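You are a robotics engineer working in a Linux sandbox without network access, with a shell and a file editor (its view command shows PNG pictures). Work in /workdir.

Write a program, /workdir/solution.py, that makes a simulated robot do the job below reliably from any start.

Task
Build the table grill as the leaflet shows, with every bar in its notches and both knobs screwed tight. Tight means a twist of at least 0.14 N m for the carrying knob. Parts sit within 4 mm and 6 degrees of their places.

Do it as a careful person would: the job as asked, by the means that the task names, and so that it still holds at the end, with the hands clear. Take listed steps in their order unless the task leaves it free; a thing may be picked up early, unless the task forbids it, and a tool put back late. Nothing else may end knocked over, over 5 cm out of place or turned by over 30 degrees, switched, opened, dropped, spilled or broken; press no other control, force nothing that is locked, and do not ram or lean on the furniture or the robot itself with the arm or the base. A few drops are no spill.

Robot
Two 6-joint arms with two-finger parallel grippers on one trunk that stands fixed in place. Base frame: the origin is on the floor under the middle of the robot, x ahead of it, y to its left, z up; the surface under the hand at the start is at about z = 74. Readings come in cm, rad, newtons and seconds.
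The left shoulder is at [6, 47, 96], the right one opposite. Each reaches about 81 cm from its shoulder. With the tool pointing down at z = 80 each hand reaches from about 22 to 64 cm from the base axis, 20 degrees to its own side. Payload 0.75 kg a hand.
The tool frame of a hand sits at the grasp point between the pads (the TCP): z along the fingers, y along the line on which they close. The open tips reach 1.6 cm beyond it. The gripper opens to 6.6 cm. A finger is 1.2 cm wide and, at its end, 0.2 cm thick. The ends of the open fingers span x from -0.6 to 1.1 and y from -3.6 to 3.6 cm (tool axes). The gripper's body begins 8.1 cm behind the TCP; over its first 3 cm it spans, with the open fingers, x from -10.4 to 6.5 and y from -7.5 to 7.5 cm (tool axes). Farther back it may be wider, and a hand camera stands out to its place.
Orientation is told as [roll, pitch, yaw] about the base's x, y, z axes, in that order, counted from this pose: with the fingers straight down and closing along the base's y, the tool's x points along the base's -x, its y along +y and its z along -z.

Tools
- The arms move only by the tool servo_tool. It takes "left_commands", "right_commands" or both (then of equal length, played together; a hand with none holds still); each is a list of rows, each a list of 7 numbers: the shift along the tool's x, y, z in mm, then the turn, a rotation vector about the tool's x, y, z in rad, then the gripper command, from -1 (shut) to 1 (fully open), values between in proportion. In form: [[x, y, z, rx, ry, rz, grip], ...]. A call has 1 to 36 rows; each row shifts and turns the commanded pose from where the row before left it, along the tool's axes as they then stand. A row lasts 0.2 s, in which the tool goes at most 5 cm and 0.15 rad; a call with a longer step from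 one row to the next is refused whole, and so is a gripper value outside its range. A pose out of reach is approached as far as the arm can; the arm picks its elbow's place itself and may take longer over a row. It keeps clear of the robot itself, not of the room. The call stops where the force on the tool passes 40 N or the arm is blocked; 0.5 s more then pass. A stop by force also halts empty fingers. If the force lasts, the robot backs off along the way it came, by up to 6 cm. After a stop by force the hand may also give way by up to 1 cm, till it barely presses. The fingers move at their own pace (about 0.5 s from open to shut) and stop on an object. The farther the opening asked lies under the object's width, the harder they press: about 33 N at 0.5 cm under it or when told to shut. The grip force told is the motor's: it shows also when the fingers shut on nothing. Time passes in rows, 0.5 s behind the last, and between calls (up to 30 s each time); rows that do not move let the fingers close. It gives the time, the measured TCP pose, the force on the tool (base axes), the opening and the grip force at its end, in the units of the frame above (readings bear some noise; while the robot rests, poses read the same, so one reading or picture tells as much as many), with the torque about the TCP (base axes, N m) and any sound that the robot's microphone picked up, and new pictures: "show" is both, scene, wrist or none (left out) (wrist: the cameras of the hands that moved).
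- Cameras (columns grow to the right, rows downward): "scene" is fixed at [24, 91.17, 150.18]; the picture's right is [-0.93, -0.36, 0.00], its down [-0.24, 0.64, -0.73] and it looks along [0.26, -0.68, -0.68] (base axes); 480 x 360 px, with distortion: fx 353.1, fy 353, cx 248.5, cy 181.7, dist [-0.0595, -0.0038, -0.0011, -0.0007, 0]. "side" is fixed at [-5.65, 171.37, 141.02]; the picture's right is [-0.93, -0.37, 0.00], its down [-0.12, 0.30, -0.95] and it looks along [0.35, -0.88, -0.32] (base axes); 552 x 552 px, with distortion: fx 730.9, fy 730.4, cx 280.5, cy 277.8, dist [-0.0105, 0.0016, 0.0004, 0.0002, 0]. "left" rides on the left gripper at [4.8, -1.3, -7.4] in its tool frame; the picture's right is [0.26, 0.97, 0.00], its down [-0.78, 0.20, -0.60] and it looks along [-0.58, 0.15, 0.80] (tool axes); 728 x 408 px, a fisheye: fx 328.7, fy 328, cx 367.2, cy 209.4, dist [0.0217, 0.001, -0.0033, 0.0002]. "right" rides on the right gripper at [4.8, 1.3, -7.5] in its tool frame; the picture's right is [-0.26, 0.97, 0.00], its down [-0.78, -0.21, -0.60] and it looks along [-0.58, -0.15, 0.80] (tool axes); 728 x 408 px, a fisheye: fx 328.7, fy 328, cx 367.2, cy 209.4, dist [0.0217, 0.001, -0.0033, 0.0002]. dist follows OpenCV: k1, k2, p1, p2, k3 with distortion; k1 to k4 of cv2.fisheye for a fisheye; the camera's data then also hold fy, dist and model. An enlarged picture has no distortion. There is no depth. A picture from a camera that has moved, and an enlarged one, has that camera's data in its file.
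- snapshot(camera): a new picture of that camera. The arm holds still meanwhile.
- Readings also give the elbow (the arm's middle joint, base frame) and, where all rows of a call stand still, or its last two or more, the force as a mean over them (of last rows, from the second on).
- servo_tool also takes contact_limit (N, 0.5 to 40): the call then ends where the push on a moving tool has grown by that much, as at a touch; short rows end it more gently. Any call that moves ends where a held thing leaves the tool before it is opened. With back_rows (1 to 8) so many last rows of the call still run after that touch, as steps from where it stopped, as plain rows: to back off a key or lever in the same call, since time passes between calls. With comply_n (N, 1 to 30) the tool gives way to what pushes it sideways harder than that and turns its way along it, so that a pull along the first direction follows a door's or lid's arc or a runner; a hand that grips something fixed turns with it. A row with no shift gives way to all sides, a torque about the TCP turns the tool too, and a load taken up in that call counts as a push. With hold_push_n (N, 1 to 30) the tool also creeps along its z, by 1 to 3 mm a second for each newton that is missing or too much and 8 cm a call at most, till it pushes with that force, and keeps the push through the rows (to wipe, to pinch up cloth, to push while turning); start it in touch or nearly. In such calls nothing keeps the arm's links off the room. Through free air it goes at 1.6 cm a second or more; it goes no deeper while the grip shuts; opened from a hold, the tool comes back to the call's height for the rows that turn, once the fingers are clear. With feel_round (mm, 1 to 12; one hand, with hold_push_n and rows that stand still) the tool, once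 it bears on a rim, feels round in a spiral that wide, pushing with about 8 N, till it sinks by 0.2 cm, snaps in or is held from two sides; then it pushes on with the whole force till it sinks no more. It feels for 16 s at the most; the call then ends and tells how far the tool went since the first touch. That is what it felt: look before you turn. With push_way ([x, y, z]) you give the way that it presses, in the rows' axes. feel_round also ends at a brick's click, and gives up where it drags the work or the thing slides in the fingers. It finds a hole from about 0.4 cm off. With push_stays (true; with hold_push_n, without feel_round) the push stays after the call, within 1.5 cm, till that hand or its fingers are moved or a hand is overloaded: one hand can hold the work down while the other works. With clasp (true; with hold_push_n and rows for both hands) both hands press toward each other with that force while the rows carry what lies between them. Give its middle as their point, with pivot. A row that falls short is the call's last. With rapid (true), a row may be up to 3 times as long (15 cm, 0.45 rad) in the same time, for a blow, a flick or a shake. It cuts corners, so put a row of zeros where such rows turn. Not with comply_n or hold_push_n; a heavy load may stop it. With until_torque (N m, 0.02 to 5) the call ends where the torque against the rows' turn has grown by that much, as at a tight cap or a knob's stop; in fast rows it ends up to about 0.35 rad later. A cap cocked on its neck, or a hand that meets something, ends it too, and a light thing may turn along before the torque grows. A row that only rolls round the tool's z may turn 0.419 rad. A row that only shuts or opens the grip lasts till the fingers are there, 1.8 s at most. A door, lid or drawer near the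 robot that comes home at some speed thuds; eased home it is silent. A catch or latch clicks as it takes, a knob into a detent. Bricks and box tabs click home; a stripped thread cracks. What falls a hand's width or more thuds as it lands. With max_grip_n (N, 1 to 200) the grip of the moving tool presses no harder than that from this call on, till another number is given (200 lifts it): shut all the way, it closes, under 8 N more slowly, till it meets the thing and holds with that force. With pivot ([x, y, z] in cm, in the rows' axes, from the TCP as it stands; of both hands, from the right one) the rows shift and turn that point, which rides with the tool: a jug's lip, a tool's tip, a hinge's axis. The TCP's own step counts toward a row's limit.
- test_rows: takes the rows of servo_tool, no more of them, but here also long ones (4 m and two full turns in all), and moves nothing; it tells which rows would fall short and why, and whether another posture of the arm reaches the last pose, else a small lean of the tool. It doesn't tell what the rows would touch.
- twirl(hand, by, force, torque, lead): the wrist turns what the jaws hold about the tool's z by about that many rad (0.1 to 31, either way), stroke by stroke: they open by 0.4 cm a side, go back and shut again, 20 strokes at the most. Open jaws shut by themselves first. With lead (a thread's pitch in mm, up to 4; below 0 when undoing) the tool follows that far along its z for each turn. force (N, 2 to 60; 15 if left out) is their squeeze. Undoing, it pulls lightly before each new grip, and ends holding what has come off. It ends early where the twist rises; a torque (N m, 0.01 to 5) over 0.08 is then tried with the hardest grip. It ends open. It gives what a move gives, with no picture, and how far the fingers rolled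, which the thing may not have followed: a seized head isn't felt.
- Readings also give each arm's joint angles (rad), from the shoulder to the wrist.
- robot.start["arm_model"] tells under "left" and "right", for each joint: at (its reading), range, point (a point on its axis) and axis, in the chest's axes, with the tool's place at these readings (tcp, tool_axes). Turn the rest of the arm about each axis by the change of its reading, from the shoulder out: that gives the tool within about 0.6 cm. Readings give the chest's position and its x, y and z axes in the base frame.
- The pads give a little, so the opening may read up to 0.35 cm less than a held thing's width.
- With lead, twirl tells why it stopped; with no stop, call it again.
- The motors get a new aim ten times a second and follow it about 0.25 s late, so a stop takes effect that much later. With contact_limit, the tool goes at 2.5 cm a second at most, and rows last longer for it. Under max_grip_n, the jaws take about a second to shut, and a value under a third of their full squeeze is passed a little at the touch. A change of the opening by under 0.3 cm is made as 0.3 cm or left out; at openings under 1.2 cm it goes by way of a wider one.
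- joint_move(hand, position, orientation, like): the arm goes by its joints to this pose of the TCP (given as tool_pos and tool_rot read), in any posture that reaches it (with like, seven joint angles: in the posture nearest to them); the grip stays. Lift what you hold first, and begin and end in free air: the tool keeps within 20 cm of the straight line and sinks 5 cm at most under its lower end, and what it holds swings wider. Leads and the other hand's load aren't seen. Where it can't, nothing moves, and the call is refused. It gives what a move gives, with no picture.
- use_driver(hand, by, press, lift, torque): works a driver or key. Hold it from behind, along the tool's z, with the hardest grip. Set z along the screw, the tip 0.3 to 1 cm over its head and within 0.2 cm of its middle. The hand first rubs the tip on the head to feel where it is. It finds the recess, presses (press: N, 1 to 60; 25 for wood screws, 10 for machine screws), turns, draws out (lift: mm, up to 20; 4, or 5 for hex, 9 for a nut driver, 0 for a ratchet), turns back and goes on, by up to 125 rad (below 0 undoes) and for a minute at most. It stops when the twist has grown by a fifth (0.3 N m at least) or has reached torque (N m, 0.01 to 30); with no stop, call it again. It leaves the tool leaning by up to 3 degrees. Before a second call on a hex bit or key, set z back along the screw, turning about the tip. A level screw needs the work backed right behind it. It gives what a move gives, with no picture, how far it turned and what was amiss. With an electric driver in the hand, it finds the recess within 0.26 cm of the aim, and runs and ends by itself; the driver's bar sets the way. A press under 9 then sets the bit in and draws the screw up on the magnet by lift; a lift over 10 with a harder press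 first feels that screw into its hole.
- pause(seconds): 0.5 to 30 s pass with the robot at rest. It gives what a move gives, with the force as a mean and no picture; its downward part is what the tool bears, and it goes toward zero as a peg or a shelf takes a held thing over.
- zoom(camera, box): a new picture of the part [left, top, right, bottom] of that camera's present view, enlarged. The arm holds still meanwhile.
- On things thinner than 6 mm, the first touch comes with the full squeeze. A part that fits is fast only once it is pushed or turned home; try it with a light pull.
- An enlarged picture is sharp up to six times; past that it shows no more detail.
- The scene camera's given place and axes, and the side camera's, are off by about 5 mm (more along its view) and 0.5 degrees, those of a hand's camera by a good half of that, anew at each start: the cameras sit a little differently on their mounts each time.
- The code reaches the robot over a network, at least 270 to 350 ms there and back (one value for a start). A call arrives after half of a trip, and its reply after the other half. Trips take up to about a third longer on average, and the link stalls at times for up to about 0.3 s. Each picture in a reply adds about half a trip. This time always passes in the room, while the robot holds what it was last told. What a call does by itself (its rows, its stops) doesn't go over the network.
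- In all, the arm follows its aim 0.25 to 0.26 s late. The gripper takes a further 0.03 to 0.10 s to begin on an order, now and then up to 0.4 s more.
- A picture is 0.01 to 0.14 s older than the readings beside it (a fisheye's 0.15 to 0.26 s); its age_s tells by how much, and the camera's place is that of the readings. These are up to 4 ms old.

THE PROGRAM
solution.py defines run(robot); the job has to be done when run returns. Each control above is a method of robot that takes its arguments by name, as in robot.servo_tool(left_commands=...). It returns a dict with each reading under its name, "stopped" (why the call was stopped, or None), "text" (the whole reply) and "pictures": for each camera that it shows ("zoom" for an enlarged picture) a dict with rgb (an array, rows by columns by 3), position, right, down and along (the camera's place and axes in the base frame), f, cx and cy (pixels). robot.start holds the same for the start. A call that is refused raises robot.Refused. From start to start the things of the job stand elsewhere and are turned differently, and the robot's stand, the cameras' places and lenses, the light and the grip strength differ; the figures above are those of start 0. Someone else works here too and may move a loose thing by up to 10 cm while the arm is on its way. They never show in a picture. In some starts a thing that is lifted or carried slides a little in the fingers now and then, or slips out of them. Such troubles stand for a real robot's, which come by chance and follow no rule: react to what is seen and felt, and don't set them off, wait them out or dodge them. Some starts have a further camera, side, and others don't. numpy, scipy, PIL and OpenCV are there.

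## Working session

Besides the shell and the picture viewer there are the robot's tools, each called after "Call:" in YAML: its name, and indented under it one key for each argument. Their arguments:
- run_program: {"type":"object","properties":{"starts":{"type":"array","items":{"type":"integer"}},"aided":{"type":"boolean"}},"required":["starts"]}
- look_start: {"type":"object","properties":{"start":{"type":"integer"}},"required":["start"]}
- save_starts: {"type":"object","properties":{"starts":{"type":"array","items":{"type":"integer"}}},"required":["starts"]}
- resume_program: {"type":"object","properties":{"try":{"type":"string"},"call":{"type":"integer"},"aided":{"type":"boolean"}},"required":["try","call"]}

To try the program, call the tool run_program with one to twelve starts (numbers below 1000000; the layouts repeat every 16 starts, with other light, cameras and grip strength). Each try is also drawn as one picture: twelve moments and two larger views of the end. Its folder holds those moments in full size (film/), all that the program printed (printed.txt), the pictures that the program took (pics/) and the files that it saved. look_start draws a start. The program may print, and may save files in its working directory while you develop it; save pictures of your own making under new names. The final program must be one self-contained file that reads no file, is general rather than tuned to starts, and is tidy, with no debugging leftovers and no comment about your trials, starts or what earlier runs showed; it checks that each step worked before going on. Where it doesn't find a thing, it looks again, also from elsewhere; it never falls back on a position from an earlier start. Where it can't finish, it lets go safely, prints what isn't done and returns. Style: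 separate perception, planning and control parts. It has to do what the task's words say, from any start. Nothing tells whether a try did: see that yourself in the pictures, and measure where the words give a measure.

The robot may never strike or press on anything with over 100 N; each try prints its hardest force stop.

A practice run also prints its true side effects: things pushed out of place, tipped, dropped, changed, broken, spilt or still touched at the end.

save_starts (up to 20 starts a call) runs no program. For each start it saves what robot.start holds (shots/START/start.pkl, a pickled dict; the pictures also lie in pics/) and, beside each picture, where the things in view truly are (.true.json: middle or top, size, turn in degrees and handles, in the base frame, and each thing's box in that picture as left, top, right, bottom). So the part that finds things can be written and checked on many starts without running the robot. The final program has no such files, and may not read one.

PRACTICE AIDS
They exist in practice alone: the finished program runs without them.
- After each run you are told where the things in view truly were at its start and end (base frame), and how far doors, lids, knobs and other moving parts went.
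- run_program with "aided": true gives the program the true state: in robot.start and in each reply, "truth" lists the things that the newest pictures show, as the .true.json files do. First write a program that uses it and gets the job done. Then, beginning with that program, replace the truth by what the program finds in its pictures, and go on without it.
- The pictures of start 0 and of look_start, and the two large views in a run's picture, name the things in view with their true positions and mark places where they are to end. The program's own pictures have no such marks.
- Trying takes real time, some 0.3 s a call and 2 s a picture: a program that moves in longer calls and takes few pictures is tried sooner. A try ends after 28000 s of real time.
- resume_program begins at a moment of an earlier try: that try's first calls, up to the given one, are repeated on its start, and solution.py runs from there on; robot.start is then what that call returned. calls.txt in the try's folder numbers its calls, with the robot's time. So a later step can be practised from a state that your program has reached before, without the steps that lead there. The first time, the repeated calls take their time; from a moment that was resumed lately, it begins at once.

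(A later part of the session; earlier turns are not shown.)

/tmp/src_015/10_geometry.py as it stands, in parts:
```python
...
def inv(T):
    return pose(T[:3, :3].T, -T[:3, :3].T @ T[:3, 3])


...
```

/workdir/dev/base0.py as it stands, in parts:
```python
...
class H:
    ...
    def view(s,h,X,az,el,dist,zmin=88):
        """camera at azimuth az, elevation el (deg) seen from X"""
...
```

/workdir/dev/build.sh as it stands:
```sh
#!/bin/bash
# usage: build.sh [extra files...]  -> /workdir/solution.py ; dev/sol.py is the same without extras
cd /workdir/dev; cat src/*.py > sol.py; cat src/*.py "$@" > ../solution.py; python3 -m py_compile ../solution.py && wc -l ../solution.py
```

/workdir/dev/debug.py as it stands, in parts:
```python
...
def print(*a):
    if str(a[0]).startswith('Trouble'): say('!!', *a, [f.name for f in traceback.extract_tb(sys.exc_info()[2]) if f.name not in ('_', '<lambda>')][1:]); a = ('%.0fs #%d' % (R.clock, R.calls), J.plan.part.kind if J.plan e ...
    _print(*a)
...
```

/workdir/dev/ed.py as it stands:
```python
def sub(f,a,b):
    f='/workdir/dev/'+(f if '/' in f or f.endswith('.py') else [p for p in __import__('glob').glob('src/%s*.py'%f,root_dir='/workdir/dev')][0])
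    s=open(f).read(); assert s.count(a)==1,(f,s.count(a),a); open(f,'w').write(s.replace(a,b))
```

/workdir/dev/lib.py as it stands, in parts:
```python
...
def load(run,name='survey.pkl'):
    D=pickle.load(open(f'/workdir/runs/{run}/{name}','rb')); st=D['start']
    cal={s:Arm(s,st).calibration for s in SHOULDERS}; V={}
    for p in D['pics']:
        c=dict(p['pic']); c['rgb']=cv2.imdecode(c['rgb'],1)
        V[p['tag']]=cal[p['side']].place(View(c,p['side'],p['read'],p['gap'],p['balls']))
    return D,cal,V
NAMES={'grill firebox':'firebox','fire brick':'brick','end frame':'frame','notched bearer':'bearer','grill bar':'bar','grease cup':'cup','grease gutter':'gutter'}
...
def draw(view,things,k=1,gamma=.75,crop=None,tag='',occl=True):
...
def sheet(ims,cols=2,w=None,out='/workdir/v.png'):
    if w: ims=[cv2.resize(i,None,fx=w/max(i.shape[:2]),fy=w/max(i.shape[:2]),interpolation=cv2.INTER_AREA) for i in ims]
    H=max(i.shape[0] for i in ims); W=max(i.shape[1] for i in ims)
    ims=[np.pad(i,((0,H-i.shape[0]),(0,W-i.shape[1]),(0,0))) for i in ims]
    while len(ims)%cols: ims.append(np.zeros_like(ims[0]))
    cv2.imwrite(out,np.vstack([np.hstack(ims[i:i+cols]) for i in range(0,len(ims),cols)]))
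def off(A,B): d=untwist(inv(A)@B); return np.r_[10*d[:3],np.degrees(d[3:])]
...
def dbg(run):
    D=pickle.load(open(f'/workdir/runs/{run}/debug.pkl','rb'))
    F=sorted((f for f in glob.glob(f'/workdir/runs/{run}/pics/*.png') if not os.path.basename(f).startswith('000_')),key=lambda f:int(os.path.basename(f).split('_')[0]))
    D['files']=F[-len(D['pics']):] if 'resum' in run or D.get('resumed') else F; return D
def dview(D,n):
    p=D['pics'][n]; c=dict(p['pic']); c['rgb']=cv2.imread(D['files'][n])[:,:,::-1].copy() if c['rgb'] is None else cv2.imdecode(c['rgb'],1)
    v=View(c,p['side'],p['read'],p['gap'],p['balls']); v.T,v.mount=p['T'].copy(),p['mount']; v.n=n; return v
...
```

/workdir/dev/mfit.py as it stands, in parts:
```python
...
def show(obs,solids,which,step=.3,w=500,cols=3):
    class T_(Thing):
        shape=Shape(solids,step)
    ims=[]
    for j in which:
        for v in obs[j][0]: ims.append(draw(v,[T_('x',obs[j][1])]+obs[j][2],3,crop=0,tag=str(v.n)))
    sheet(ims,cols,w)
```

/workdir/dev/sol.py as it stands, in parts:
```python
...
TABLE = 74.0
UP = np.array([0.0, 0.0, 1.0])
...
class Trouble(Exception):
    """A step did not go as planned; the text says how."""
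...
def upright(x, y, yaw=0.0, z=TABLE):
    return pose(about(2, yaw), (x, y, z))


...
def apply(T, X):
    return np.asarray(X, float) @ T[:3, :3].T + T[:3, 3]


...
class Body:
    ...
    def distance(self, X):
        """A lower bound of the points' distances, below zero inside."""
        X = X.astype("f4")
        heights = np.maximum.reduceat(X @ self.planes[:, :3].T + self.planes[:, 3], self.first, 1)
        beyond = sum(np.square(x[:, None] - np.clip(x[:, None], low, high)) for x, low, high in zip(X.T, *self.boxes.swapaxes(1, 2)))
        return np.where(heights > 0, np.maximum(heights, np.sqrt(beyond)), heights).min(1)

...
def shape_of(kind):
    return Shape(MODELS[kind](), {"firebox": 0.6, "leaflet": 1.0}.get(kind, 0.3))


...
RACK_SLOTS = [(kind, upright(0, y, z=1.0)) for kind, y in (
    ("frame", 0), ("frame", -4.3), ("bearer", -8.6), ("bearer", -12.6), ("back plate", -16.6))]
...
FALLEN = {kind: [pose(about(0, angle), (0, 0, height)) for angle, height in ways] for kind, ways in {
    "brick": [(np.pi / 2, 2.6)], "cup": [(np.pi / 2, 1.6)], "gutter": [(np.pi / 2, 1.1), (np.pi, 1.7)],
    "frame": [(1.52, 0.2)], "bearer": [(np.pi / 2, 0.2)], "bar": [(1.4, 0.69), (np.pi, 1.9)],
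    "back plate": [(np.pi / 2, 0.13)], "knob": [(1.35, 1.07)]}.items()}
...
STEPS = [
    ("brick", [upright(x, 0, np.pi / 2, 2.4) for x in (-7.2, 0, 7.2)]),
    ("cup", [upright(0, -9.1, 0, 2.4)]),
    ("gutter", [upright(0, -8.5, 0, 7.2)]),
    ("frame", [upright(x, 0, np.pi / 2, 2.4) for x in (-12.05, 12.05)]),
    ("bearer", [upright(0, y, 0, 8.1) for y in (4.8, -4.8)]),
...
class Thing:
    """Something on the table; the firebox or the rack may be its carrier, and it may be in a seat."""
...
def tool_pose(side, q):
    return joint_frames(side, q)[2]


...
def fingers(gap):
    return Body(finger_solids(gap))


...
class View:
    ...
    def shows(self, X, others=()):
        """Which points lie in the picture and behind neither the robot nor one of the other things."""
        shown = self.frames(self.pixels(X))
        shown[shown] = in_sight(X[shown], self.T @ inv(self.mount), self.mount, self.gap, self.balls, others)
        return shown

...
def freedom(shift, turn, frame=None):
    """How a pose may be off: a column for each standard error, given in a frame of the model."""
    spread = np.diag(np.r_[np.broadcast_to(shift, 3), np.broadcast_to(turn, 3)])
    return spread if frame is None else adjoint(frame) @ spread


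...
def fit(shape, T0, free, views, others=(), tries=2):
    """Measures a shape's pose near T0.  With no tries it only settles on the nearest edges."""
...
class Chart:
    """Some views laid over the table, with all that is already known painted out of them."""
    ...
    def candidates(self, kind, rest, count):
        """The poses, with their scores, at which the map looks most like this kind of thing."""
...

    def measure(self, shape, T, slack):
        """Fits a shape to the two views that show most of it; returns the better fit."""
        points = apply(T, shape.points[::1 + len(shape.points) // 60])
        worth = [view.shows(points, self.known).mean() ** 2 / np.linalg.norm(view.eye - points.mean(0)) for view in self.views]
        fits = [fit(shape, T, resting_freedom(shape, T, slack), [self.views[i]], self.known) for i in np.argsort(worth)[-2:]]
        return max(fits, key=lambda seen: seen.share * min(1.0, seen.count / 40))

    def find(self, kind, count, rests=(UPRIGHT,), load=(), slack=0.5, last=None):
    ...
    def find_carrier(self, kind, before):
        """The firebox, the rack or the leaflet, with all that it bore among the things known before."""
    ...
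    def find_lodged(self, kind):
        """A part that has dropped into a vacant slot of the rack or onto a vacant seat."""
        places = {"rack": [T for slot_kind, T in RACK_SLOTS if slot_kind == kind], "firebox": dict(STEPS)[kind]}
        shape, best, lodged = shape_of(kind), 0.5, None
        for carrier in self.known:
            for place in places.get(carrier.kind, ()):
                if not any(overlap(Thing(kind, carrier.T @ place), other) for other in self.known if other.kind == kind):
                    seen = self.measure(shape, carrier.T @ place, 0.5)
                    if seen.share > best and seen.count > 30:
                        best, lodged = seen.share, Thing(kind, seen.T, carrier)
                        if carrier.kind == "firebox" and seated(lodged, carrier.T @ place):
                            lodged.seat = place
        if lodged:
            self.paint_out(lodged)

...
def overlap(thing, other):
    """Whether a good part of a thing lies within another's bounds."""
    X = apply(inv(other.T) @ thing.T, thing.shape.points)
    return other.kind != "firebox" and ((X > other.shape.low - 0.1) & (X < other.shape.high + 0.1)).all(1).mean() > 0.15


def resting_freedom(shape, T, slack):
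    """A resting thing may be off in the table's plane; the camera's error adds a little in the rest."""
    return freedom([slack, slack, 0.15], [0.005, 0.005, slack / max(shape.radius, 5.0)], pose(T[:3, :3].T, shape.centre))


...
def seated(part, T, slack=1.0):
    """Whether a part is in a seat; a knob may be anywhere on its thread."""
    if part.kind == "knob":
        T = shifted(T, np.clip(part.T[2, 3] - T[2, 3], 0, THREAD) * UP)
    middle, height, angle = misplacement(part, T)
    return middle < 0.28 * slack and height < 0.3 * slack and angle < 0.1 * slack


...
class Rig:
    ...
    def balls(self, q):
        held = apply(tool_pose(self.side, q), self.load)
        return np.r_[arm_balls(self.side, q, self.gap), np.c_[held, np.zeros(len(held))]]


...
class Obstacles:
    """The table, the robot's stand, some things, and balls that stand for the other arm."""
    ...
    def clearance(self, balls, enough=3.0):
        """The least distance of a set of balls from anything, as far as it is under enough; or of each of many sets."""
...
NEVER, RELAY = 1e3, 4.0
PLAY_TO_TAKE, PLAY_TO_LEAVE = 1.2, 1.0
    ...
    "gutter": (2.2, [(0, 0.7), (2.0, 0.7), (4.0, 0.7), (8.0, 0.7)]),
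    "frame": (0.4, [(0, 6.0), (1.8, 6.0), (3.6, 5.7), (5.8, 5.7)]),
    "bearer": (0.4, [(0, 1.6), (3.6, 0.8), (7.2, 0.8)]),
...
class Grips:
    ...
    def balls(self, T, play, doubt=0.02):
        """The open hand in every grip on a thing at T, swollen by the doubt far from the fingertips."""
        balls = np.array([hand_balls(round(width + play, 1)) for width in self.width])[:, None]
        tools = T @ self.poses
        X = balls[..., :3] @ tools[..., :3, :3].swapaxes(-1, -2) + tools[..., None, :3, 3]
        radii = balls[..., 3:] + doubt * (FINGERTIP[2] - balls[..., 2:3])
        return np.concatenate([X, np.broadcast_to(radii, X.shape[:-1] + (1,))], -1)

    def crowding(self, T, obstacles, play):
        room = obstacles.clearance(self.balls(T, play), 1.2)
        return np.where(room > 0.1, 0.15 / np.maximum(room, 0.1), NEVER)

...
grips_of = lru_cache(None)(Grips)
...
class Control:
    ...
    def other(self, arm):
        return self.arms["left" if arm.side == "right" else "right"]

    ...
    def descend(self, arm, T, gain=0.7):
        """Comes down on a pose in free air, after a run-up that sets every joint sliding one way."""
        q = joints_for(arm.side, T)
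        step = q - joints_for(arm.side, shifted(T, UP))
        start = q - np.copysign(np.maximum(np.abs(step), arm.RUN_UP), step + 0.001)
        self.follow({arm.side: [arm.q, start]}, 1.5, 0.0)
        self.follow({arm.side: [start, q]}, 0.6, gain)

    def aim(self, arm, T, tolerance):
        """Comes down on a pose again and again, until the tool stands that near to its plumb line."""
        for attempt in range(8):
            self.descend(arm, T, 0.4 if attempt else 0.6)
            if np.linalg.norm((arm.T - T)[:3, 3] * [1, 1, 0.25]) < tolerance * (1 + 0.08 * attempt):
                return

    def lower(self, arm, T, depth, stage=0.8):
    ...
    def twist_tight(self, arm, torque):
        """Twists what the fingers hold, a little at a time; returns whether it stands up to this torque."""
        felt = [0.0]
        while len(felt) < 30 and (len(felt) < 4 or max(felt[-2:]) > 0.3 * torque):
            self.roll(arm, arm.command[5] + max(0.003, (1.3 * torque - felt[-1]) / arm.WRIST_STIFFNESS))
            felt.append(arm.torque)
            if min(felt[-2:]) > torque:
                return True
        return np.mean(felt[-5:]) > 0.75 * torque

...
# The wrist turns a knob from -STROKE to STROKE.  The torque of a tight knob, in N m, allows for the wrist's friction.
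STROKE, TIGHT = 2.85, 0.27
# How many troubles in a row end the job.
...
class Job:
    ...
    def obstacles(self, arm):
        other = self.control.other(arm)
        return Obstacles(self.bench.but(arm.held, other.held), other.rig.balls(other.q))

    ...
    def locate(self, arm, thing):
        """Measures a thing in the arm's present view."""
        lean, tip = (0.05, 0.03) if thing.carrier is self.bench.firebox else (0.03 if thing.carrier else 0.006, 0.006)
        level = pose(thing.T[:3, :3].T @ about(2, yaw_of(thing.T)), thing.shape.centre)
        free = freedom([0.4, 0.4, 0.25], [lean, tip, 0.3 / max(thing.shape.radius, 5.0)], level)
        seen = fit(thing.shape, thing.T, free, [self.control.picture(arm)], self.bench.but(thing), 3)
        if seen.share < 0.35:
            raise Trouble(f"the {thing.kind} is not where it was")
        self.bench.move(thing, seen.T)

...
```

```bash
cd /workdir/runs; python3 - <<'E'
import re,glob
for f in sorted(glob.glob('021_start3*/log.txt')):
    L=open(f).read().split('\n'); print(f); s=''
    for l in L:
        if '== screw' in l: print(s); s='  '
        m=re.search(r'roll to (\S+) lag (\S+) torque (\S+)',l)
        if m: s+=('S' if float(m[1])>2.8 else '')+'%d/%d '%(1000*float(m[2]),100*float(m[3]))
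        m=re.search(r"regrip.* at \[(.*?)\]",l)
        if m: s+='[z%s] '%m[1].split()[-1]
    print(s)
E
```

```text
021_start32/log.txt

  [z126.5] S1/6 [z125.8] S3/2 [z124.6] S7/3 [z123.4] S11/6 [z122.9] 9/3 10/4 6/7 S10/1 [z121.8] 8/7 6/2 7/5 S3/8 [z121.1] 5/7 6/7 5/4 S13/7 [z120.6] 12/22 13/18 15/20 17/20 19/21 19/23 18/22 18/23 19/25 18/24 20/20 18/26 18/30 20/23 23/25 24/24 25/26 25/26 20/27 21/23 21/26 20/28 15/28 
  [z126.1] S6/2 [z125.8] S4/7 [z124.7] S6/3 [z123.6] S8/2 [z122.9] 0/1 -1/3 0/5 S9/4 [z121.6] 6/6 15/5 16/3 S6/6 [z121.] 12/5 5/4 8/0 S10/10 [z120.4] 21/16 25/22 24/24 24/23 25/23 24/24 25/21 25/22 27/24 27/28 26/26 28/24 23/25 28/25 22/27 28/23 22/21 28/24 30/27 19/24 26/20 23/27 26/24 28/24 27/28 26/26 26/27 27/22 21/28 
021_start33/log.txt

  [z126.6] S1/9 [z125.3] S-3/3 [z124.2] S-2/3 [z123.1] S4/2 [z122.8] 6/11 -2/4 9/7 S-1/-1 [z122.1] 5/3 4/3 5/3 S5/4 [z121.2] 6/2 6/2 4/8 S8/13 [z120.3] 11/17 13/18 16/19 11/16 11/20 8/18 9/17 12/19 12/21 13/22 16/27 19/25 18/24 16/24 16/25 16/26 18/24 20/22 18/26 14/23 17/28 18/25 15/22 19/22 21/23 11/24 17/23 16/23 18/28 
  [z125.6] S-1/7 [z124.4] S0/-1 [z123.7] S5/1 [z123.] S5/5 [z121.7] 1/6 5/4 2/3 S-1/3 [z121.] 3/5 9/5 8/8 S8/5 [z120.2] 1/3 7/4 3/3 S7/11 [z119.2] 3/4 6/10 11/18 18/21 16/20 15/22 9/13 13/24 18/24 15/25 13/26 18/21 19/27 15/23 15/25 15/26 17/24 17/27 13/25 18/30 10/25 15/17 15/27 19/27 17/26 14/28 18/24 17/27 15/25 
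021_start34/log.txt

  [z126.4] S1/6 [z125.4] S2/0 [z124.4] S7/3 [z124.] S2/4 [z122.6] 5/6 5/5 7/2 S8/2 [z121.8] 9/7 5/2 10/8 S1/7 [z121.] 6/6 7/7 9/7 S3/10 [z120.4] 18/23 21/25 26/23 21/27 23/26 25/27 27/27 20/23 25/28 26/28 
  [z128.1] S16/6 [z127.2] S14/3 [z126.] S16/7 [z124.6] S20/5 [z123.1] S20/3 [z122.7] 19/3 21/6 25/4 S15/0 [z121.9] 24/3 27/3 21/4 S23/4 [z121.1] 34/19 39/25 38/27 40/25 38/27 36/23 39/26 41/24 38/23 36/26 39/26 40/27 38/25 42/21 37/28 39/24 34/26 39/23 42/24 38/26 42/23 40/28 43/20 41/24 39/33 42/28 
021_start37/log.txt

  [z126.5] S14/4 [z125.3] S15/2 [z124.5] S13/5 [z123.6] S14/5 [z122.9] 7/7 12/2 13/6 S18/7 [z122.3] 9/-2 11/0 17/9 10/4 6/4 S14/5 [z121.3] 11/5 11/2 10/4 S12/12 [z120.4] 22/18 18/14 22/20 19/21 22/16 21/20 28/20 29/20 18/20 19/25 27/18 26/23 25/18 26/26 27/22 26/26 29/23 27/31 30/23 34/22 31/24 21/23 25/23 30/28 35/27 30/28 33/25 24/25 25/25 
  [z125.7] S4/6 [z124.8] S6/5 [z124.1] S3/5 [z123.2] S6/1 [z122.2] 1/2 2/0 2/4 S7/2 [z121.4] -1/7 7/3 4/2 S9/2 [z120.6] 1/0 8/2 7/3 S8/10 [z119.8] 12/22 13/16 13/18 12/21 16/18 16/19 15/21 12/20 12/24 18/17 20/23 17/21 16/21 17/27 20/25 19/25 20/25 19/20 20/22 21/25 19/22 19/26 17/22 17/28 21/27 20/26 18/20 19/30 15/26 
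021_start38/log.txt

  [z126.3] S7/7 [z125.5] S9/2 [z124.5] S9/4 [z123.7] S8/6 [z123.1] S6/4 [z122.1] 5/8 8/7 4/5 S1/6 [z120.9] 11/5 11/6 7/4 S12/12 [z120.6] 18/21 20/21 22/22 22/25 22/28 20/26 24/25 26/27 23/22 21/25 22/28 24/20 20/28 23/25 23/24 26/30 23/28 
  [z126.] S12/8 [z125.1] S12/4 [z123.8] S9/4 [z123.] S13/4 [z122.2] 18/3 18/3 20/5 S11/4 [z121.4] 17/2 15/2 13/5 S18/3 [z120.5] 12/2 17/5 15/7 S17/8 [z119.8] 29/19 29/22 28/19 29/23 26/21 28/21 30/25 28/23 27/22 29/26 26/27 31/27 29/21 31/27 29/25 27/25 27/28 29/25 29/27 27/23 25/22 28/26 29/24 29/27 28/23 29/28 26/21 29/24 31/24 
```

```bash
cd /workdir/runs; grep -H -B4 'REPLY.*held thing' 01[2-9]_*/log.txt 02*/log.txt | cut -c1-190; grep -H -B3 -A3 'firebox is not' 01*/log.txt | cut -c1-200
```

```text
015_start3/log.txt- 434s #201   locate 62 cup 0.54/118 [-0.2 -0.0 1.3 | -0.0 0.0 0.1]
015_start3/log.txt- 441s #204   settle 1.3mm in 0
015_start3/log.txt- 443s #205   settle 0.9mm in 0
015_start3/log.txt- 445s #206   closed [3.05]
015_start3/log.txt: 449s #208 REPLY servo_tool stopped in row 4 (right hand): the held thing left the tool; the commanded pose is now the measured one None
--
018_start3/log.txt- 706s #333   locate 98 bearer 0.86/182 [0.2 -0.5 0.5 | -2.2 -0.0 -0.1]
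018_start3/log.txt- 714s #337   rehearse [-0.2  0.2  2.1] in 1
018_start3/log.txt- 718s #339   pushed right off [-0.7 -0.3  0.6] [0.8 -0.3 -0.4 | -0.1 0.2 0.1]
018_start3/log.txt- 720s #340   closed [0.35]
018_start3/log.txt: 722s #341 REPLY servo_tool stopped in row 7 (right hand): the held thing left the tool; the commanded pose is now the measured one None
--
018_start31/log.txt- 119s #48   locate 22 knob 0.83/86 [-0.9 0.1 -0.8 | -0.0 -0.0 -0.0]
018_start31/log.txt- 127s #52   rehearse [-0.3 -0.1  0.4] in 1
018_start31/log.txt- 131s #54   pushed right off [-0.3 -0.7 -0.2] [0.3 -0.7 0.2 | 0.0 -0.1 -0.0]
018_start31/log.txt- 133s #55   closed [2.85]
018_start31/log.txt: 142s #57 REPLY servo_tool stopped in row 29 (right hand): the held thing left the tool; the commanded pose is now the measured one None
--
018_start31/log.txt-1712s #765   locate 250 bar 0.80/297 [-1.9 -1.6 -2.1 | -0.1 -0.0 -0.0]
018_start31/log.txt-1724s #771   rehearse [0.9 0.7 0.2] in 2
018_start31/log.txt-1728s #773   pushed left off [-0.5 -1.   0.4] [-0.3 -1.0 -0.4 | 0.3 -0.2 0.3]
018_start31/log.txt-1730s #774   closed [1.75]
018_start31/log.txt:1739s #777 REPLY servo_tool stopped in row 6 (left hand): the held thing left the tool; the commanded pose is now the measured one None
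--
018_start31/log.txt-2057s #905   locate 298 bar 0.88/296 [1.7 0.0 -1.4 | 0.1 -0.0 0.3]
018_start31/log.txt-2065s #909   rehearse [-0.1 -0.8  0.5] in 1
018_start31/log.txt-2069s #911   pushed left off [-0.2 -0.7 -0.2] [0.3 -0.6 0.2 | -0.1 -0.1 0.2]
018_start31/log.txt-2071s #912   closed [1.75]
018_start31/log.txt:2080s #915 REPLY servo_tool stopped in row 8 (left hand): the held thing left the tool; the commanded pose is now the measured one None
--
021_start33/log.txt- 496s #217   locate 54 cup 0.88/80 [0.5 -0.7 1.8 | -0.0 0.0 0.0]
021_start33/log.txt- 507s #223   aim [ 0.5 -0.5  0.6] in 2
021_start33/log.txt- 511s #225   lower [-1.5  0.2 -0.1] [-0.8  0.4  0.3]
021_start33/log.txt- 513s #226   closed [3.1]
021_start33/log.txt: 523s #229 REPLY servo_tool stopped in row 7 (right hand): the held thing left the tool; the commanded pose is now the measured one None
--
021_start33/log.txt- 654s #282   locate 76 cup 0.87/107 [-1.8 -1.7 1.7 | 0.2 -0.0 0.1]
021_start33/log.txt- 662s #286   aim [ 0.3 -0.2  1.1] in 1
021_start33/log.txt- 666s #288   lower [ 0.2  0.4 -1. ] [ 0.2  1.2 -0.5]
021_start33/log.txt- 668s #289   closed [3.08]
021_start33/log.txt: 670s #290 REPLY servo_tool stopped in row 6 (right hand): the held thing left the tool; the commanded pose is now the measured one None
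--
021_start34/log.txt- 498s #226   locate 49 brick 0.58/86 [-0.0 -5.0 -1.1 | 0.0 -0.0 0.7]
021_start34/log.txt- 506s #230   aim [ 1.3 -1.3  1.3] in 1
021_start34/log.txt- 510s #232   lower [-1.2  0.9  0.2] [-0.1  0.2  0.6]
021_start34/log.txt- 512s #233   closed [5.16]
021_start34/log.txt: 517s #235 REPLY servo_tool stopped in row 7 (left hand): the held thing left the tool; the commanded pose is now the measured one None
--
021_start34/log.txt-1193s #568   locate 143 bar 0.83/323 [-0.7 0.0 -0.1 | -0.0 -0.0 -0.3]
021_start34/log.txt-1201s #572   aim [-0.6 -0.3  1.4] in 1
021_start34/log.txt-1205s #574   lower [ 1.5 -0.   0.2] [-0.6  1.5 -1.3]
021_start34/log.txt-1207s #575   closed [1.74]
021_start34/log.txt:1208s #576 REPLY servo_tool stopped in row 6 (left hand): the held thing left the tool; the commanded pose is now the measured one None
018_start31/log.txt-1225s #565   recovered firebox:1 brick:3 cup:1 gutter:1 frame:2 bearer:2 bar:6 back plate:1 knob:2 rack:1 leaflet:1
018_start31/log.txt-1225s #565 == drag [32.39 -2.09] -86 -> [34.  2.] -110
018_start31/log.txt-1257s #567   locate 174 firebox 0.27/700 [-4.2 -0.4 3.3 | -0.1 0.0 0.4]
018_start31/log.txt:1257s #567 !! Trouble: the firebox is not where it was. ['bring_firebox', 'drag', 'reach_for', 'locate']
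018_start31/log.txt-1257s #567 == recover
018_start31/log.txt-1312s #596   recovered firebox:1 brick:3 cup:1 gutter:1 frame:2 bearer:2 bar:6 back plate:1 knob:2 rack:1 leaflet:1
018_start31/log.txt-1312s #596 == bar left from [52.04 27.  ] to seat [1.8 0. ] tilt 10 tip [ 0.  -0.   0.9]
```

```bash
cd /workdir/dev; export OMP_NUM_THREADS=1; cat > t1.py <<'E'
from lib import *
for run,calls in (('015_start3',[208]),('018_start3',[341]),('018_start31',[57,777,915]),('021_start33',[229,290]),('021_start34',[235,576])):
    D=pickle.load(open(f'/workdir/runs/{run}/debug.pkl','rb'))
    for c in calls:
        print(run,c)
        for m in D['moves']:
            if c-4<=m.get('call',0)<=c and m['held']:
                P=tool_pose(m['side'],m['q'])@m['hold']; G=tool_pose(m['side'],m['goal'])@m['hold']; print('   ',m['call'],m['held'],'at',P[:3,3]-[0,0,74],'goal',G[:3,3]-[0,0,74])
                kind=m['held']
        for p in D['pics']:
            if c<p['call']<c+14:
                t=[t for t in p['truth'] if NAMES[t['name']]==kind]
                if t: t=min(t,key=lambda t:np.linalg.norm(np.array(t['centre'])-P[:3,3])); print('    ->',t); break
E
python3 t1.py | cut -c1-220
```

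```text
015_start3 208
    207 cup at [ 22.89 -12.93   2.39] goal [ 23.03 -12.75   2.59]
    208 cup at [ 23.05 -12.67   6.56] goal [29.17 -1.35  5.33]
018_start3 341
    341 bearer at [ 39.49 -27.39   4.69] goal [ 39.71 -27.37   4.91]
    -> {'name': 'notched bearer', 'centre': [39.9, -27.1, 76.2], 'size': [26.2, 0.4, 2.4], 'yaw': 0.0, 'tilt': 0, 'foot_top_z': [75.0, 77.4]}
018_start31 57
    56 knob at [27.59 -7.75  2.32] goal [27.72 -7.61  2.4 ]
    57 knob at [ 43.81 -49.56   4.5 ] goal [ 44. -50.   4.]
018_start31 777
    775 bar at [30.88 30.63  2.24] goal [31.12 30.56  2.28]
    777 bar at [32.58 27.79  6.92] goal [34.85  1.78 12.5 ]
    -> {'name': 'grill bar', 'centre': [31.9, 30.2, 75.0], 'size': [1.8, 15.0, 1.9], 'yaw': -175.0, 'tilt': 0, 'foot_top_z': [74.0, 75.9]}
018_start31 915
    913 bar at [46.42 34.98  2.08] goal [46.5  34.88  2.35]
    915 bar at [46.85 29.97  7.05] goal [34.83  1.82 12.5 ]
    -> {'name': 'grill bar', 'centre': [46.8, 31.0, 74.9], 'size': [1.8, 15.0, 1.9], 'yaw': -87.0, 'tilt': 85, 'foot_top_z': [73.9, 75.9]}
021_start33 229
    227 cup at [ 21.69 -27.27   2.45] goal [ 21.98 -26.99   2.67]
    229 cup at [ 28.19 -17.53   7.65] goal [35.25  3.07  5.4 ]
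    -> {'name': 'grease cup', 'centre': [23.3, -22.1, 75.6], 'size': [3.2, 3.2, 3.2], 'yaw': 123.0, 'tilt': 0, 'foot_top_z': [74.0, 77.2]}
021_start33 290
    290 cup at [ 23.49 -22.1    2.57] goal [ 23.32 -22.15   2.65]
    -> {'name': 'grease cup', 'centre': [23.2, -22.0, 75.6], 'size': [3.2, 3.2, 3.2], 'yaw': 129.0, 'tilt': 0, 'foot_top_z': [74.0, 77.2]}
021_start34 235
    234 brick at [34.93 30.15  2.15] goal [35.13 30.1   2.4 ]
    235 brick at [36.33 27.32  6.45] goal [33.81  0.3   4.84]
    -> {'name': 'fire brick', 'centre': [32.5, 29.9, 75.3], 'size': [5.2, 11.0, 2.6], 'yaw': -94.0, 'tilt': 0, 'foot_top_z': [74.0, 76.6]}
021_start34 576
    576 bar at [54.4  12.06  2.12] goal [54.62 11.92  2.43]
    -> {'name': 'grill bar', 'centre': [54.5, 12.1, 75.0], 'size': [1.8, 15.0, 1.9], 'yaw': -102.0, 'tilt': 0, 'foot_top_z': [74.0, 75.9]}
```

```bash
cd /workdir/dev; export OMP_NUM_THREADS=1; cat > t1.py <<'E'
from lib import *
import sol
for run,st,c0,c1 in (('021_start41',305,327,377),('021_start43',425,433,535)):
    D=dbg(run); S=pickle.load(open(f'/workdir/runs/{run}/state{st}.pkl','rb')); th=S['things']
    V=[dview(D,n) for n,p in enumerate(D['pics']) if c0<p['call']<=c1]
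    part=[t for t in th if t.kind=='frame' and t.seat is None][0]
    ch=Chart(V,S['table']); before=[t for t in th if t is not part]
    for k in ('firebox','leaflet','rack'): ch.find_carrier(k,before)
    rack=[t for t in ch.known if t.kind=='rack'][0]; print(run,len(V),'rack moved',off([t for t in th if t.kind=='rack'][0].T,rack.T))
    print([t for t in D['pics'][V[2].n]['truth'] if 'frame' in t['name']])
    for name,T in (('slot',rack.T@RACK_SLOTS[1][1]),('slot0',rack.T@RACK_SLOTS[0][1]))+tuple(('seat',ch.known[0].T@s) for s in dict(STEPS)['frame']):
        shape=shape_of('frame'); points = apply(T, shape.points[::1 + len(shape.points) // 60])
        worth = [view.shows(points, ch.known).mean() ** 2 / np.linalg.norm(view.eye - points.mean(0)) for view in V]
        print(name,*['%d: %.2f/%d'%(V[i].n,f.share,f.count) for i in np.argsort(worth)[::-1][:6] for f in [fit(shape,T,resting_freedom(shape,T,.5),[V[i]],ch.known)]])
    print([ (round(s,2),T[:2,3]) for s,T in ch.candidates('frame',FALLEN['frame'][0],3)])
    if run[-1]=='1': ims=[]
    ims+=[draw(v,[rack,Thing('frame',rack.T@RACK_SLOTS[1][1])],1,tag=str(v.n)) for v in V[:2]]
sheet(ims,2,728)
B=np.array([m['bias'] for r in (32,33,34,37,38) for m in pickle.load(open(f'/workdir/runs/021_start{r}/debug.pkl','rb'))['moves']]); print(np.abs(B).max(0)*1000,np.percentile(np.abs(B),99,0)*1000)
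E
python3 t1.py | cut -c1-250
```

```text
021_start41 21 rack moved [ 1.17 -1.38  0.    0.    0.   -0.4 ]
[{'name': 'end frame', 'centre': [47.5, -10.7, 81.8], 'size': [13.0, 1.4, 10.8], 'yaw': 77.0, 'tilt': 0, 'foot_top_z': [76.4, 87.2]}, {'name': 'end frame', 'centre': [53.3, -28.6, 80.4], 'size': [13.0, 1.4, 10.8], 'yaw': 3.0, 'tilt': 8, 'foot_top_z':
slot 82: 0.38/242 83: 0.51/224 84: 0.51/250 94: 0.40/249 93: 0.46/194 98: 0.42/129
slot0 82: 0.19/214 94: 0.32/259 83: 0.14/253 84: 0.08/251 93: 0.27/219 98: 0.09/229
seat 90: 0.58/149 96: 0.38/160 98: 0.40/168 101: 0.37/221 89: 0.38/222 100: 0.41/152
seat 102: 0.83/75 100: 0.84/75 95: 0.69/86 82: 0.61/27 83: 0.50/100 96: 0.70/83
[(np.float32(0.25), array([ 59.15, -27.25])), (np.float32(0.25), array([ 48.3, -28.3])), (np.float32(0.21), array([ 48.65, -36.7 ]))]
021_start43 45 rack moved [ 1.27  0.8   0.    0.    0.   -0.01]
[{'name': 'end frame', 'centre': [38.5, 6.5, 81.8], 'size': [13.0, 1.4, 10.8], 'yaw': -4.0, 'tilt': 0, 'foot_top_z': [76.4, 87.2]}, {'name': 'end frame', 'centre': [52.4, -36.6, 80.4], 'size': [13.0, 1.4, 10.8], 'yaw': -15.0, 'tilt': 8, 'foot_top_z':
slot 106: 0.27/226 107: 0.48/254 108: 0.53/253 118: 0.37/170 117: 0.46/201 125: 0.42/238
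slot0 106: 0.21/213 136: 0.25/197 148: 0.22/246 107: 0.16/251 118: 0.25/242 108: 0.04/255
seat 132: 0.59/26 138: 0.71/34 114: 0.88/26 113: 0.78/25 120: 0.84/26 125: 0.86/17
seat 137: 0.50/210 119: 0.50/199 149: 0.23/201 124: 0.22/203 148: 0.49/133 121: 0.02/195
[(np.float32(0.31), array([ 71.75, -16.75])), (np.float32(0.31), array([ 82.6, -16.4])), (np.float32(0.28), array([71.4 , 12.65]))]
[26.68 37.27 65.92 34.11 32.78 35.06] [11.15 32.29 42.   27.29 21.31 19.65]
```

View /workdir/v.png

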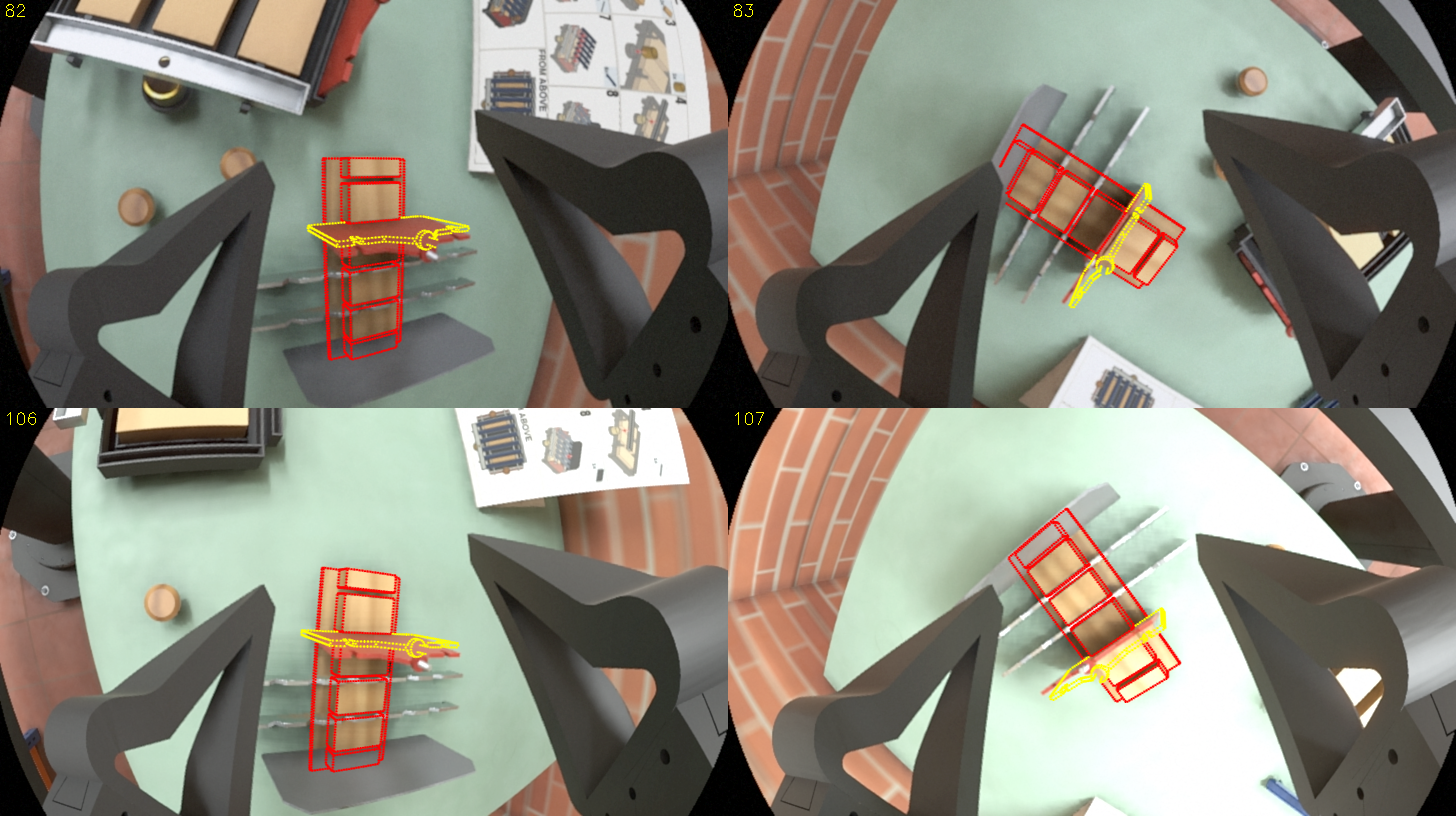

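```bash
cd /workdir/dev; export OMP_NUM_THREADS=1; cp -r src src_bak2; cat > e1.py <<'E'
from ed import sub
sub('60','''        itself = Obstacles([Thing(kind, upright(60, 0, z=2 * TABLE))])
        self.cost[itself.clearance(self.balls(upright(60, 0, z=2 * TABLE), 0.1, 0.0))[:, 0] < 0] = NEVER
''','''        aloft = upright(60, 0, z=2 * TABLE)
        self.cost[Obstacles([Thing(kind, aloft)]).clearance(self.balls(aloft, 0.1, 0.0))[:, 0] < 0] = NEVER
        self.cost[[self.snags(T, width) for T, width in zip(poses, self.width)]] = NEVER

    def snags(self, T, width):
        """Whether the fingers would catch on the thing itself, on their way down or as they shut."""
        points = shape_of(self.kind).points
        above = np.concatenate([points - lift * UP for lift in np.arange(0.0, 4.0, 0.7)])
        return any(fingers(round(width + play, 1)).distance(apply(inv(T), X)).min() < 0 for play, X in ((0.1, points), (0.6, above)))
''')
sub('60','''    def crowding(self, T, obstacles, play):
        room = obstacles.clearance(self.balls(T, play), 1.2)''','''    def crowding(self, T, obstacles, play, doubt=0.02):
        room = obstacles.clearance(self.balls(T, play, doubt), 1.2)''')
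sub('60','def balls(self, T, play, doubt=0.02):','def balls(self, T, play, doubt):')
sub('62','grips.crowding(T, obstacles, PLAY_TO_TAKE)[:, 0] for T in path[[0, len(path) // 2, -1]]], 0)','grips.crowding(T, obstacles, PLAY_TO_TAKE, 0.1)[:, 0] for T in path], 0)')
E
python3 e1.py; cp sol.py sol_old.py; ./build.sh; cat > t1.py <<'E'
import sol,sol_old,time,numpy as np
for k in list(sol.PINCHES)+['firebox']:
    t=time.time(); g=sol.grips_of(k); t=time.time()-t; o=sol_old.grips_of(k)
    lost=sorted({(round(float(np.degrees(np.arccos(min(1,-T[2,2]))))),*(np.round(sol.apply(T,sol.FINGERTIP),1)+0.).tolist()) for T,a,b in zip(g.poses[:,0],g.cost,o.cost) if a>=1e3>b})
    print(k,'%.1fs'%t,(o.cost<1e3).sum(),(g.cost<1e3).sum(),lost[:40])
E
python3 t1.py; python3 - <<'E'
import sys; sys.path.insert(0,'/workdir/dev')
from lib import *
Z=[]
for r in (32,33,34,37,38):
    M=pickle.load(open(f'/workdir/runs/021_start{r}/debug.pkl','rb'))['moves']
    for a,b in zip(M,M[1:]):
        d=(tool_pose(b['side'],b['goal'])-tool_pose(a['side'],a['goal']))[:3,3]
        if a['side']==b['side'] and b['free'] and b['call']==a['call']+1 and -1.6<d[2]<-.9 and np.hypot(*d[:2])<.7: Z.append((tool_pose(b['side'],b['q'])-tool_pose(b['side'],b['goal']))[2,3])
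print(len(Z),np.percentile(Z,[0,1,10,50,90,99,100]))
E
```

```text
2297 ../solution.py
brick 0.1s 70 70 []
cup 0.1s 14 14 []
gutter 0.2s 91 91 []
frame 0.1s 87 69 [(0, -1.8, 0.0, 6.0), (0, 0.0, 0.0, 6.0), (0, 1.8, 0.0, 6.0), (10, -1.8, 0.0, 6.0), (20, 0.0, 0.0, 6.0), (30, -1.8, 0.0, 6.0), (30, 0.0, 0.0, 6.0), (40, 0.0, 0.0, 6.0), (50, -1.8, 0.0, 6.0), (50, 0.0, 0.0, 6.0), (60, -1.8, 0.0, 6.0), (60, 0.0, 0.0, 6.0)]
bearer 0.1s 62 62 []
bar 0.2s 95 95 []
back plate 0.1s 66 66 []
knob 0.0s 14 14 []
firebox 3.2s 350 348 [(10, -9.0, -6.8, 3.3), (10, 9.0, -6.8, 3.3)]
543 [-0.51 -0.44 -0.17  0.01  0.14  0.29  1.  ]
```

```bash
cd /workdir/dev; export OMP_NUM_THREADS=1; cat > e1.py <<'E'
from ed import sub
sub('60','[(0, 6.0), (1.8, 6.0), (3.6, 5.7), (5.8, 5.7)]','[(2.1, 6.0), (3.6, 5.7), (5.8, 5.7)]')
sub('70','''        for attempt in range(8):
            self.descend(arm, T, 0.4 if attempt else 0.6)
            if np.linalg.norm((arm.T - T)[:3, 3] * [1, 1, 0.25]) < tolerance * (1 + 0.08 * attempt):
                return
''','''        bias = arm.bias.copy()
        for attempt in range(8):
            self.descend(arm, T, 0.4 if attempt else 0.6)
            error = (arm.T - T)[:3, 3]
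            if attempt and error[2] > 0.55:
                arm.bias = bias
                raise Trouble(f"something is in the way of the {arm.side} hand")
            if np.linalg.norm(error * [1, 1, 0.25]) < tolerance * (1 + 0.08 * attempt):
                return
''')
sub('70','max(0.003, (1.3 * torque - felt[-1]) / arm.WRIST_STIFFNESS)','max(0.012, (1.3 * torque - felt[-1]) / arm.WRIST_STIFFNESS)')
sub('80','STROKE, TIGHT = 2.85, 0.27','STROKE, TIGHT = 2.85, 0.28')
sub('80','(0.03 if thing.carrier else 0.006, 0.006)','(0.05 if thing.carrier else 0.006, 0.006)')
sub('40','''        shape, best, lodged = shape_of(kind), 0.5, None
        for carrier in self.known:
            for place in places.get(carrier.kind, ()):
                if not any(overlap(Thing(kind, carrier.T @ place), other) for other in self.known if other.kind == kind):
                    seen = self.measure(shape, carrier.T @ place, 0.5)
                    if seen.share > best and seen.count > 30:
                        best, lodged = seen.share, Thing(kind, seen.T, carrier)
                        if carrier.kind == "firebox" and seated(lodged, carrier.T @ place):
                            lodged.seat = place
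''','''        shape, best, lodged = shape_of(kind), 0.5, None
        for carrier in self.known:
            for place in places.get(carrier.kind, ()):
                if not any(overlap(Thing(kind, carrier.T @ place), other) for other in self.known if other.kind == kind):
                    seen, share = self.measure_all_round(shape, carrier.T @ place, freedom([0.5, 0.2, 0.2], [0.08, 0.03, 0.02]))
                    if share > best:
                        best, lodged = share, Thing(kind, seen, carrier)
                        if carrier.kind == "firebox" and seated(lodged, carrier.T @ place):
                            lodged.seat = place
''')
sub('40','''    def measure(self, shape, T, slack):
        """Fits a shape to the two views that show most of it; returns the better fit."""
        points = apply(T, shape.points[::1 + len(shape.points) // 60])
        worth = [view.shows(points, self.known).mean() ** 2 / np.linalg.norm(view.eye - points.mean(0)) for view in self.views]
        fits = [fit(shape, T, resting_freedom(shape, T, slack), [self.views[i]], self.known) for i in np.argsort(worth)[-2:]]
        return max(fits, key=lambda seen: seen.share * min(1.0, seen.count / 40))
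''','''    def best_views(self, shape, T, count):
        """The views that show most of a shape."""
        points = apply(T, shape.points[::1 + len(shape.points) // 60])
        return sorted(self.views, key=lambda view: view.shows(points, self.known).mean() ** 2
                      / np.linalg.norm(view.eye - points.mean(0)))[-count:]

    def measure(self, shape, T, slack):
        """Fits a resting shape to two views; returns the better fit."""
        fits = [fit(shape, T, resting_freedom(shape, T, slack), [view], self.known) for view in self.best_views(shape, T, 2)]
        return max(fits, key=lambda seen: seen.share * min(1.0, seen.count / 40))

    def measure_all_round(self, shape, T, free):
        """Fits a shape to several views at once; returns its pose and the share of its edges that they show."""
        views = self.best_views(shape, T, 4)
        T = fit(shape, T, free, views, self.known).T
        fits = [fit(shape, T, freedom(0.1, 0.004), [view], self.known, 1) for view in views]
        return T, sum(seen.share * seen.count for seen in fits) / (20 + sum(seen.count for seen in fits))
''')
E
python3 e1.py; ./build.sh; cat > t1.py <<'E'
from lib import *
import sol
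for run,st,c0,c1 in (('021_start41',305,327,377),('021_start43',425,433,535)):
    D=dbg(run); S=pickle.load(open(f'/workdir/runs/{run}/state{st}.pkl','rb')); th=S['things']
    V=[dview(D,n) for n,p in enumerate(D['pics']) if c0<p['call']<=c1]
    for kind in ('frame','bearer','back plate'):
        part=[t for t in th if t.kind==kind and t.seat is None][0]
        ch=Chart(V,S['table']); before=[t for t in th if t is not part]
        for k in ('firebox','leaflet','rack'): ch.find_carrier(k,before)
        rack=[t for t in ch.known if t.kind=='rack'][0]
        for name,T in [('slot',rack.T@s) for k,s in RACK_SLOTS if k==kind]+[('seat',ch.known[0].T@s) for s in dict(STEPS)[kind]]:
            U,sh=ch.measure_all_round(shape_of(kind),T,freedom([0.5, 0.2, 0.2], [0.08, 0.03, 0.02])); print(kind,name,'%.2f'%sh,off(T,U))
E
python3 t1.py; time python3 dry.py 010_start3 011_start27 2>&1 | tail -8 | cut -c1-200
```

```text
2313 ../solution.py
frame slot 0.15 [ 1.04  1.17 -0.43 -0.26  0.11  0.13]
frame slot 0.67 [ 1.58  0.32  0.51  7.03  0.01 -0.  ]
frame seat 0.41 [ 0.4   2.16 -1.7   4.02 -0.47 -0.13]
frame seat 0.70 [ 1.84 -0.62 -0.64 -0.88  0.21 -0.12]
bearer slot 0.77 [ 0.37  0.17  0.76  0.02 -0.02  0.08]
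bearer slot 0.00 [-0.  0.  0.  0.  0.  0.]
bearer seat 0.30 [-1.48  8.35 -1.67  7.87 -0.1  -0.04]
bearer seat 0.26 [-1.31  3.56 -1.71 -5.15  0.53 -0.42]
back plate slot 0.66 [ 1.39  0.24 -0.77 -0.29 -0.11 -0.24]
back plate seat 0.47 [-2.47 -3.2  -0.75  8.45 -0.15 -0.12]
frame slot 0.15 [2.68 0.16 0.16 2.88 0.81 0.12]
frame slot 0.72 [ 4.36  0.35  0.06  7.7   0.21 -0.11]
frame seat 0.67 [-0.21 -0.1   0.42 -0.12  0.08 -0.23]
frame seat 0.31 [-0.91 -0.23  1.   -9.52  1.47 -0.4 ]
bearer slot 0.81 [-0.92  0.26 -0.44  0.73  0.22 -0.07]
bearer slot 0.00 [0. 0. 0. 0. 0. 0.]
bearer seat 0.41 [ 0.43  4.46  1.   -8.31  0.98  0.33]
bearer seat 0.25 [-1.48 -7.9   2.45  6.63  1.04 -0.21]
back plate slot 0.75 [-0.57 -0.33 -0.15  0.02  0.21 -0.24]
back plate seat 0.35 [ 0.27  1.17 -1.24  9.92  0.34 -1.  ]
start3 ok 24s way 5654 kno*L10/1 DRAG(38,0,-81) briL0/0 briR10/3 briL10/0 briL10/0 cupR10/0 gutR0/0 fraR0/2 fraR40/2 beaR10/4 beaR0/0 barL10/0 barL20/0 barL0/0 barL40/0 barR30/2 barL0/2 bacR30/0 knoR0
start27 ok 26s way 6378 kno*L20/0 cup*R0/0 bri*R30/3 DRAG(38,-6,-94) bar*L30/6 briL0/0 briR10/0 briL20/2 cupR0/0 gutR10/2 fraR30/2 fraR0/2 beaR0/0 beaR0/0 barL10/0 barL10/2 barL20/2 barL30/2 barL40/6 
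real	0m50.018s
user	0m48.508s
sys	0m0.819s
```

```bash
cd /workdir/dev; export OMP_NUM_THREADS=1; python3 -c "
from ed import sub
sub('40','shape_of(kind), 0.5, None','shape_of(kind), 0.55, None')"; cat pat.py; ./build.sh debug.py pat.py
```

```text
PATIENCE = 3
2444 ../solution.py
```

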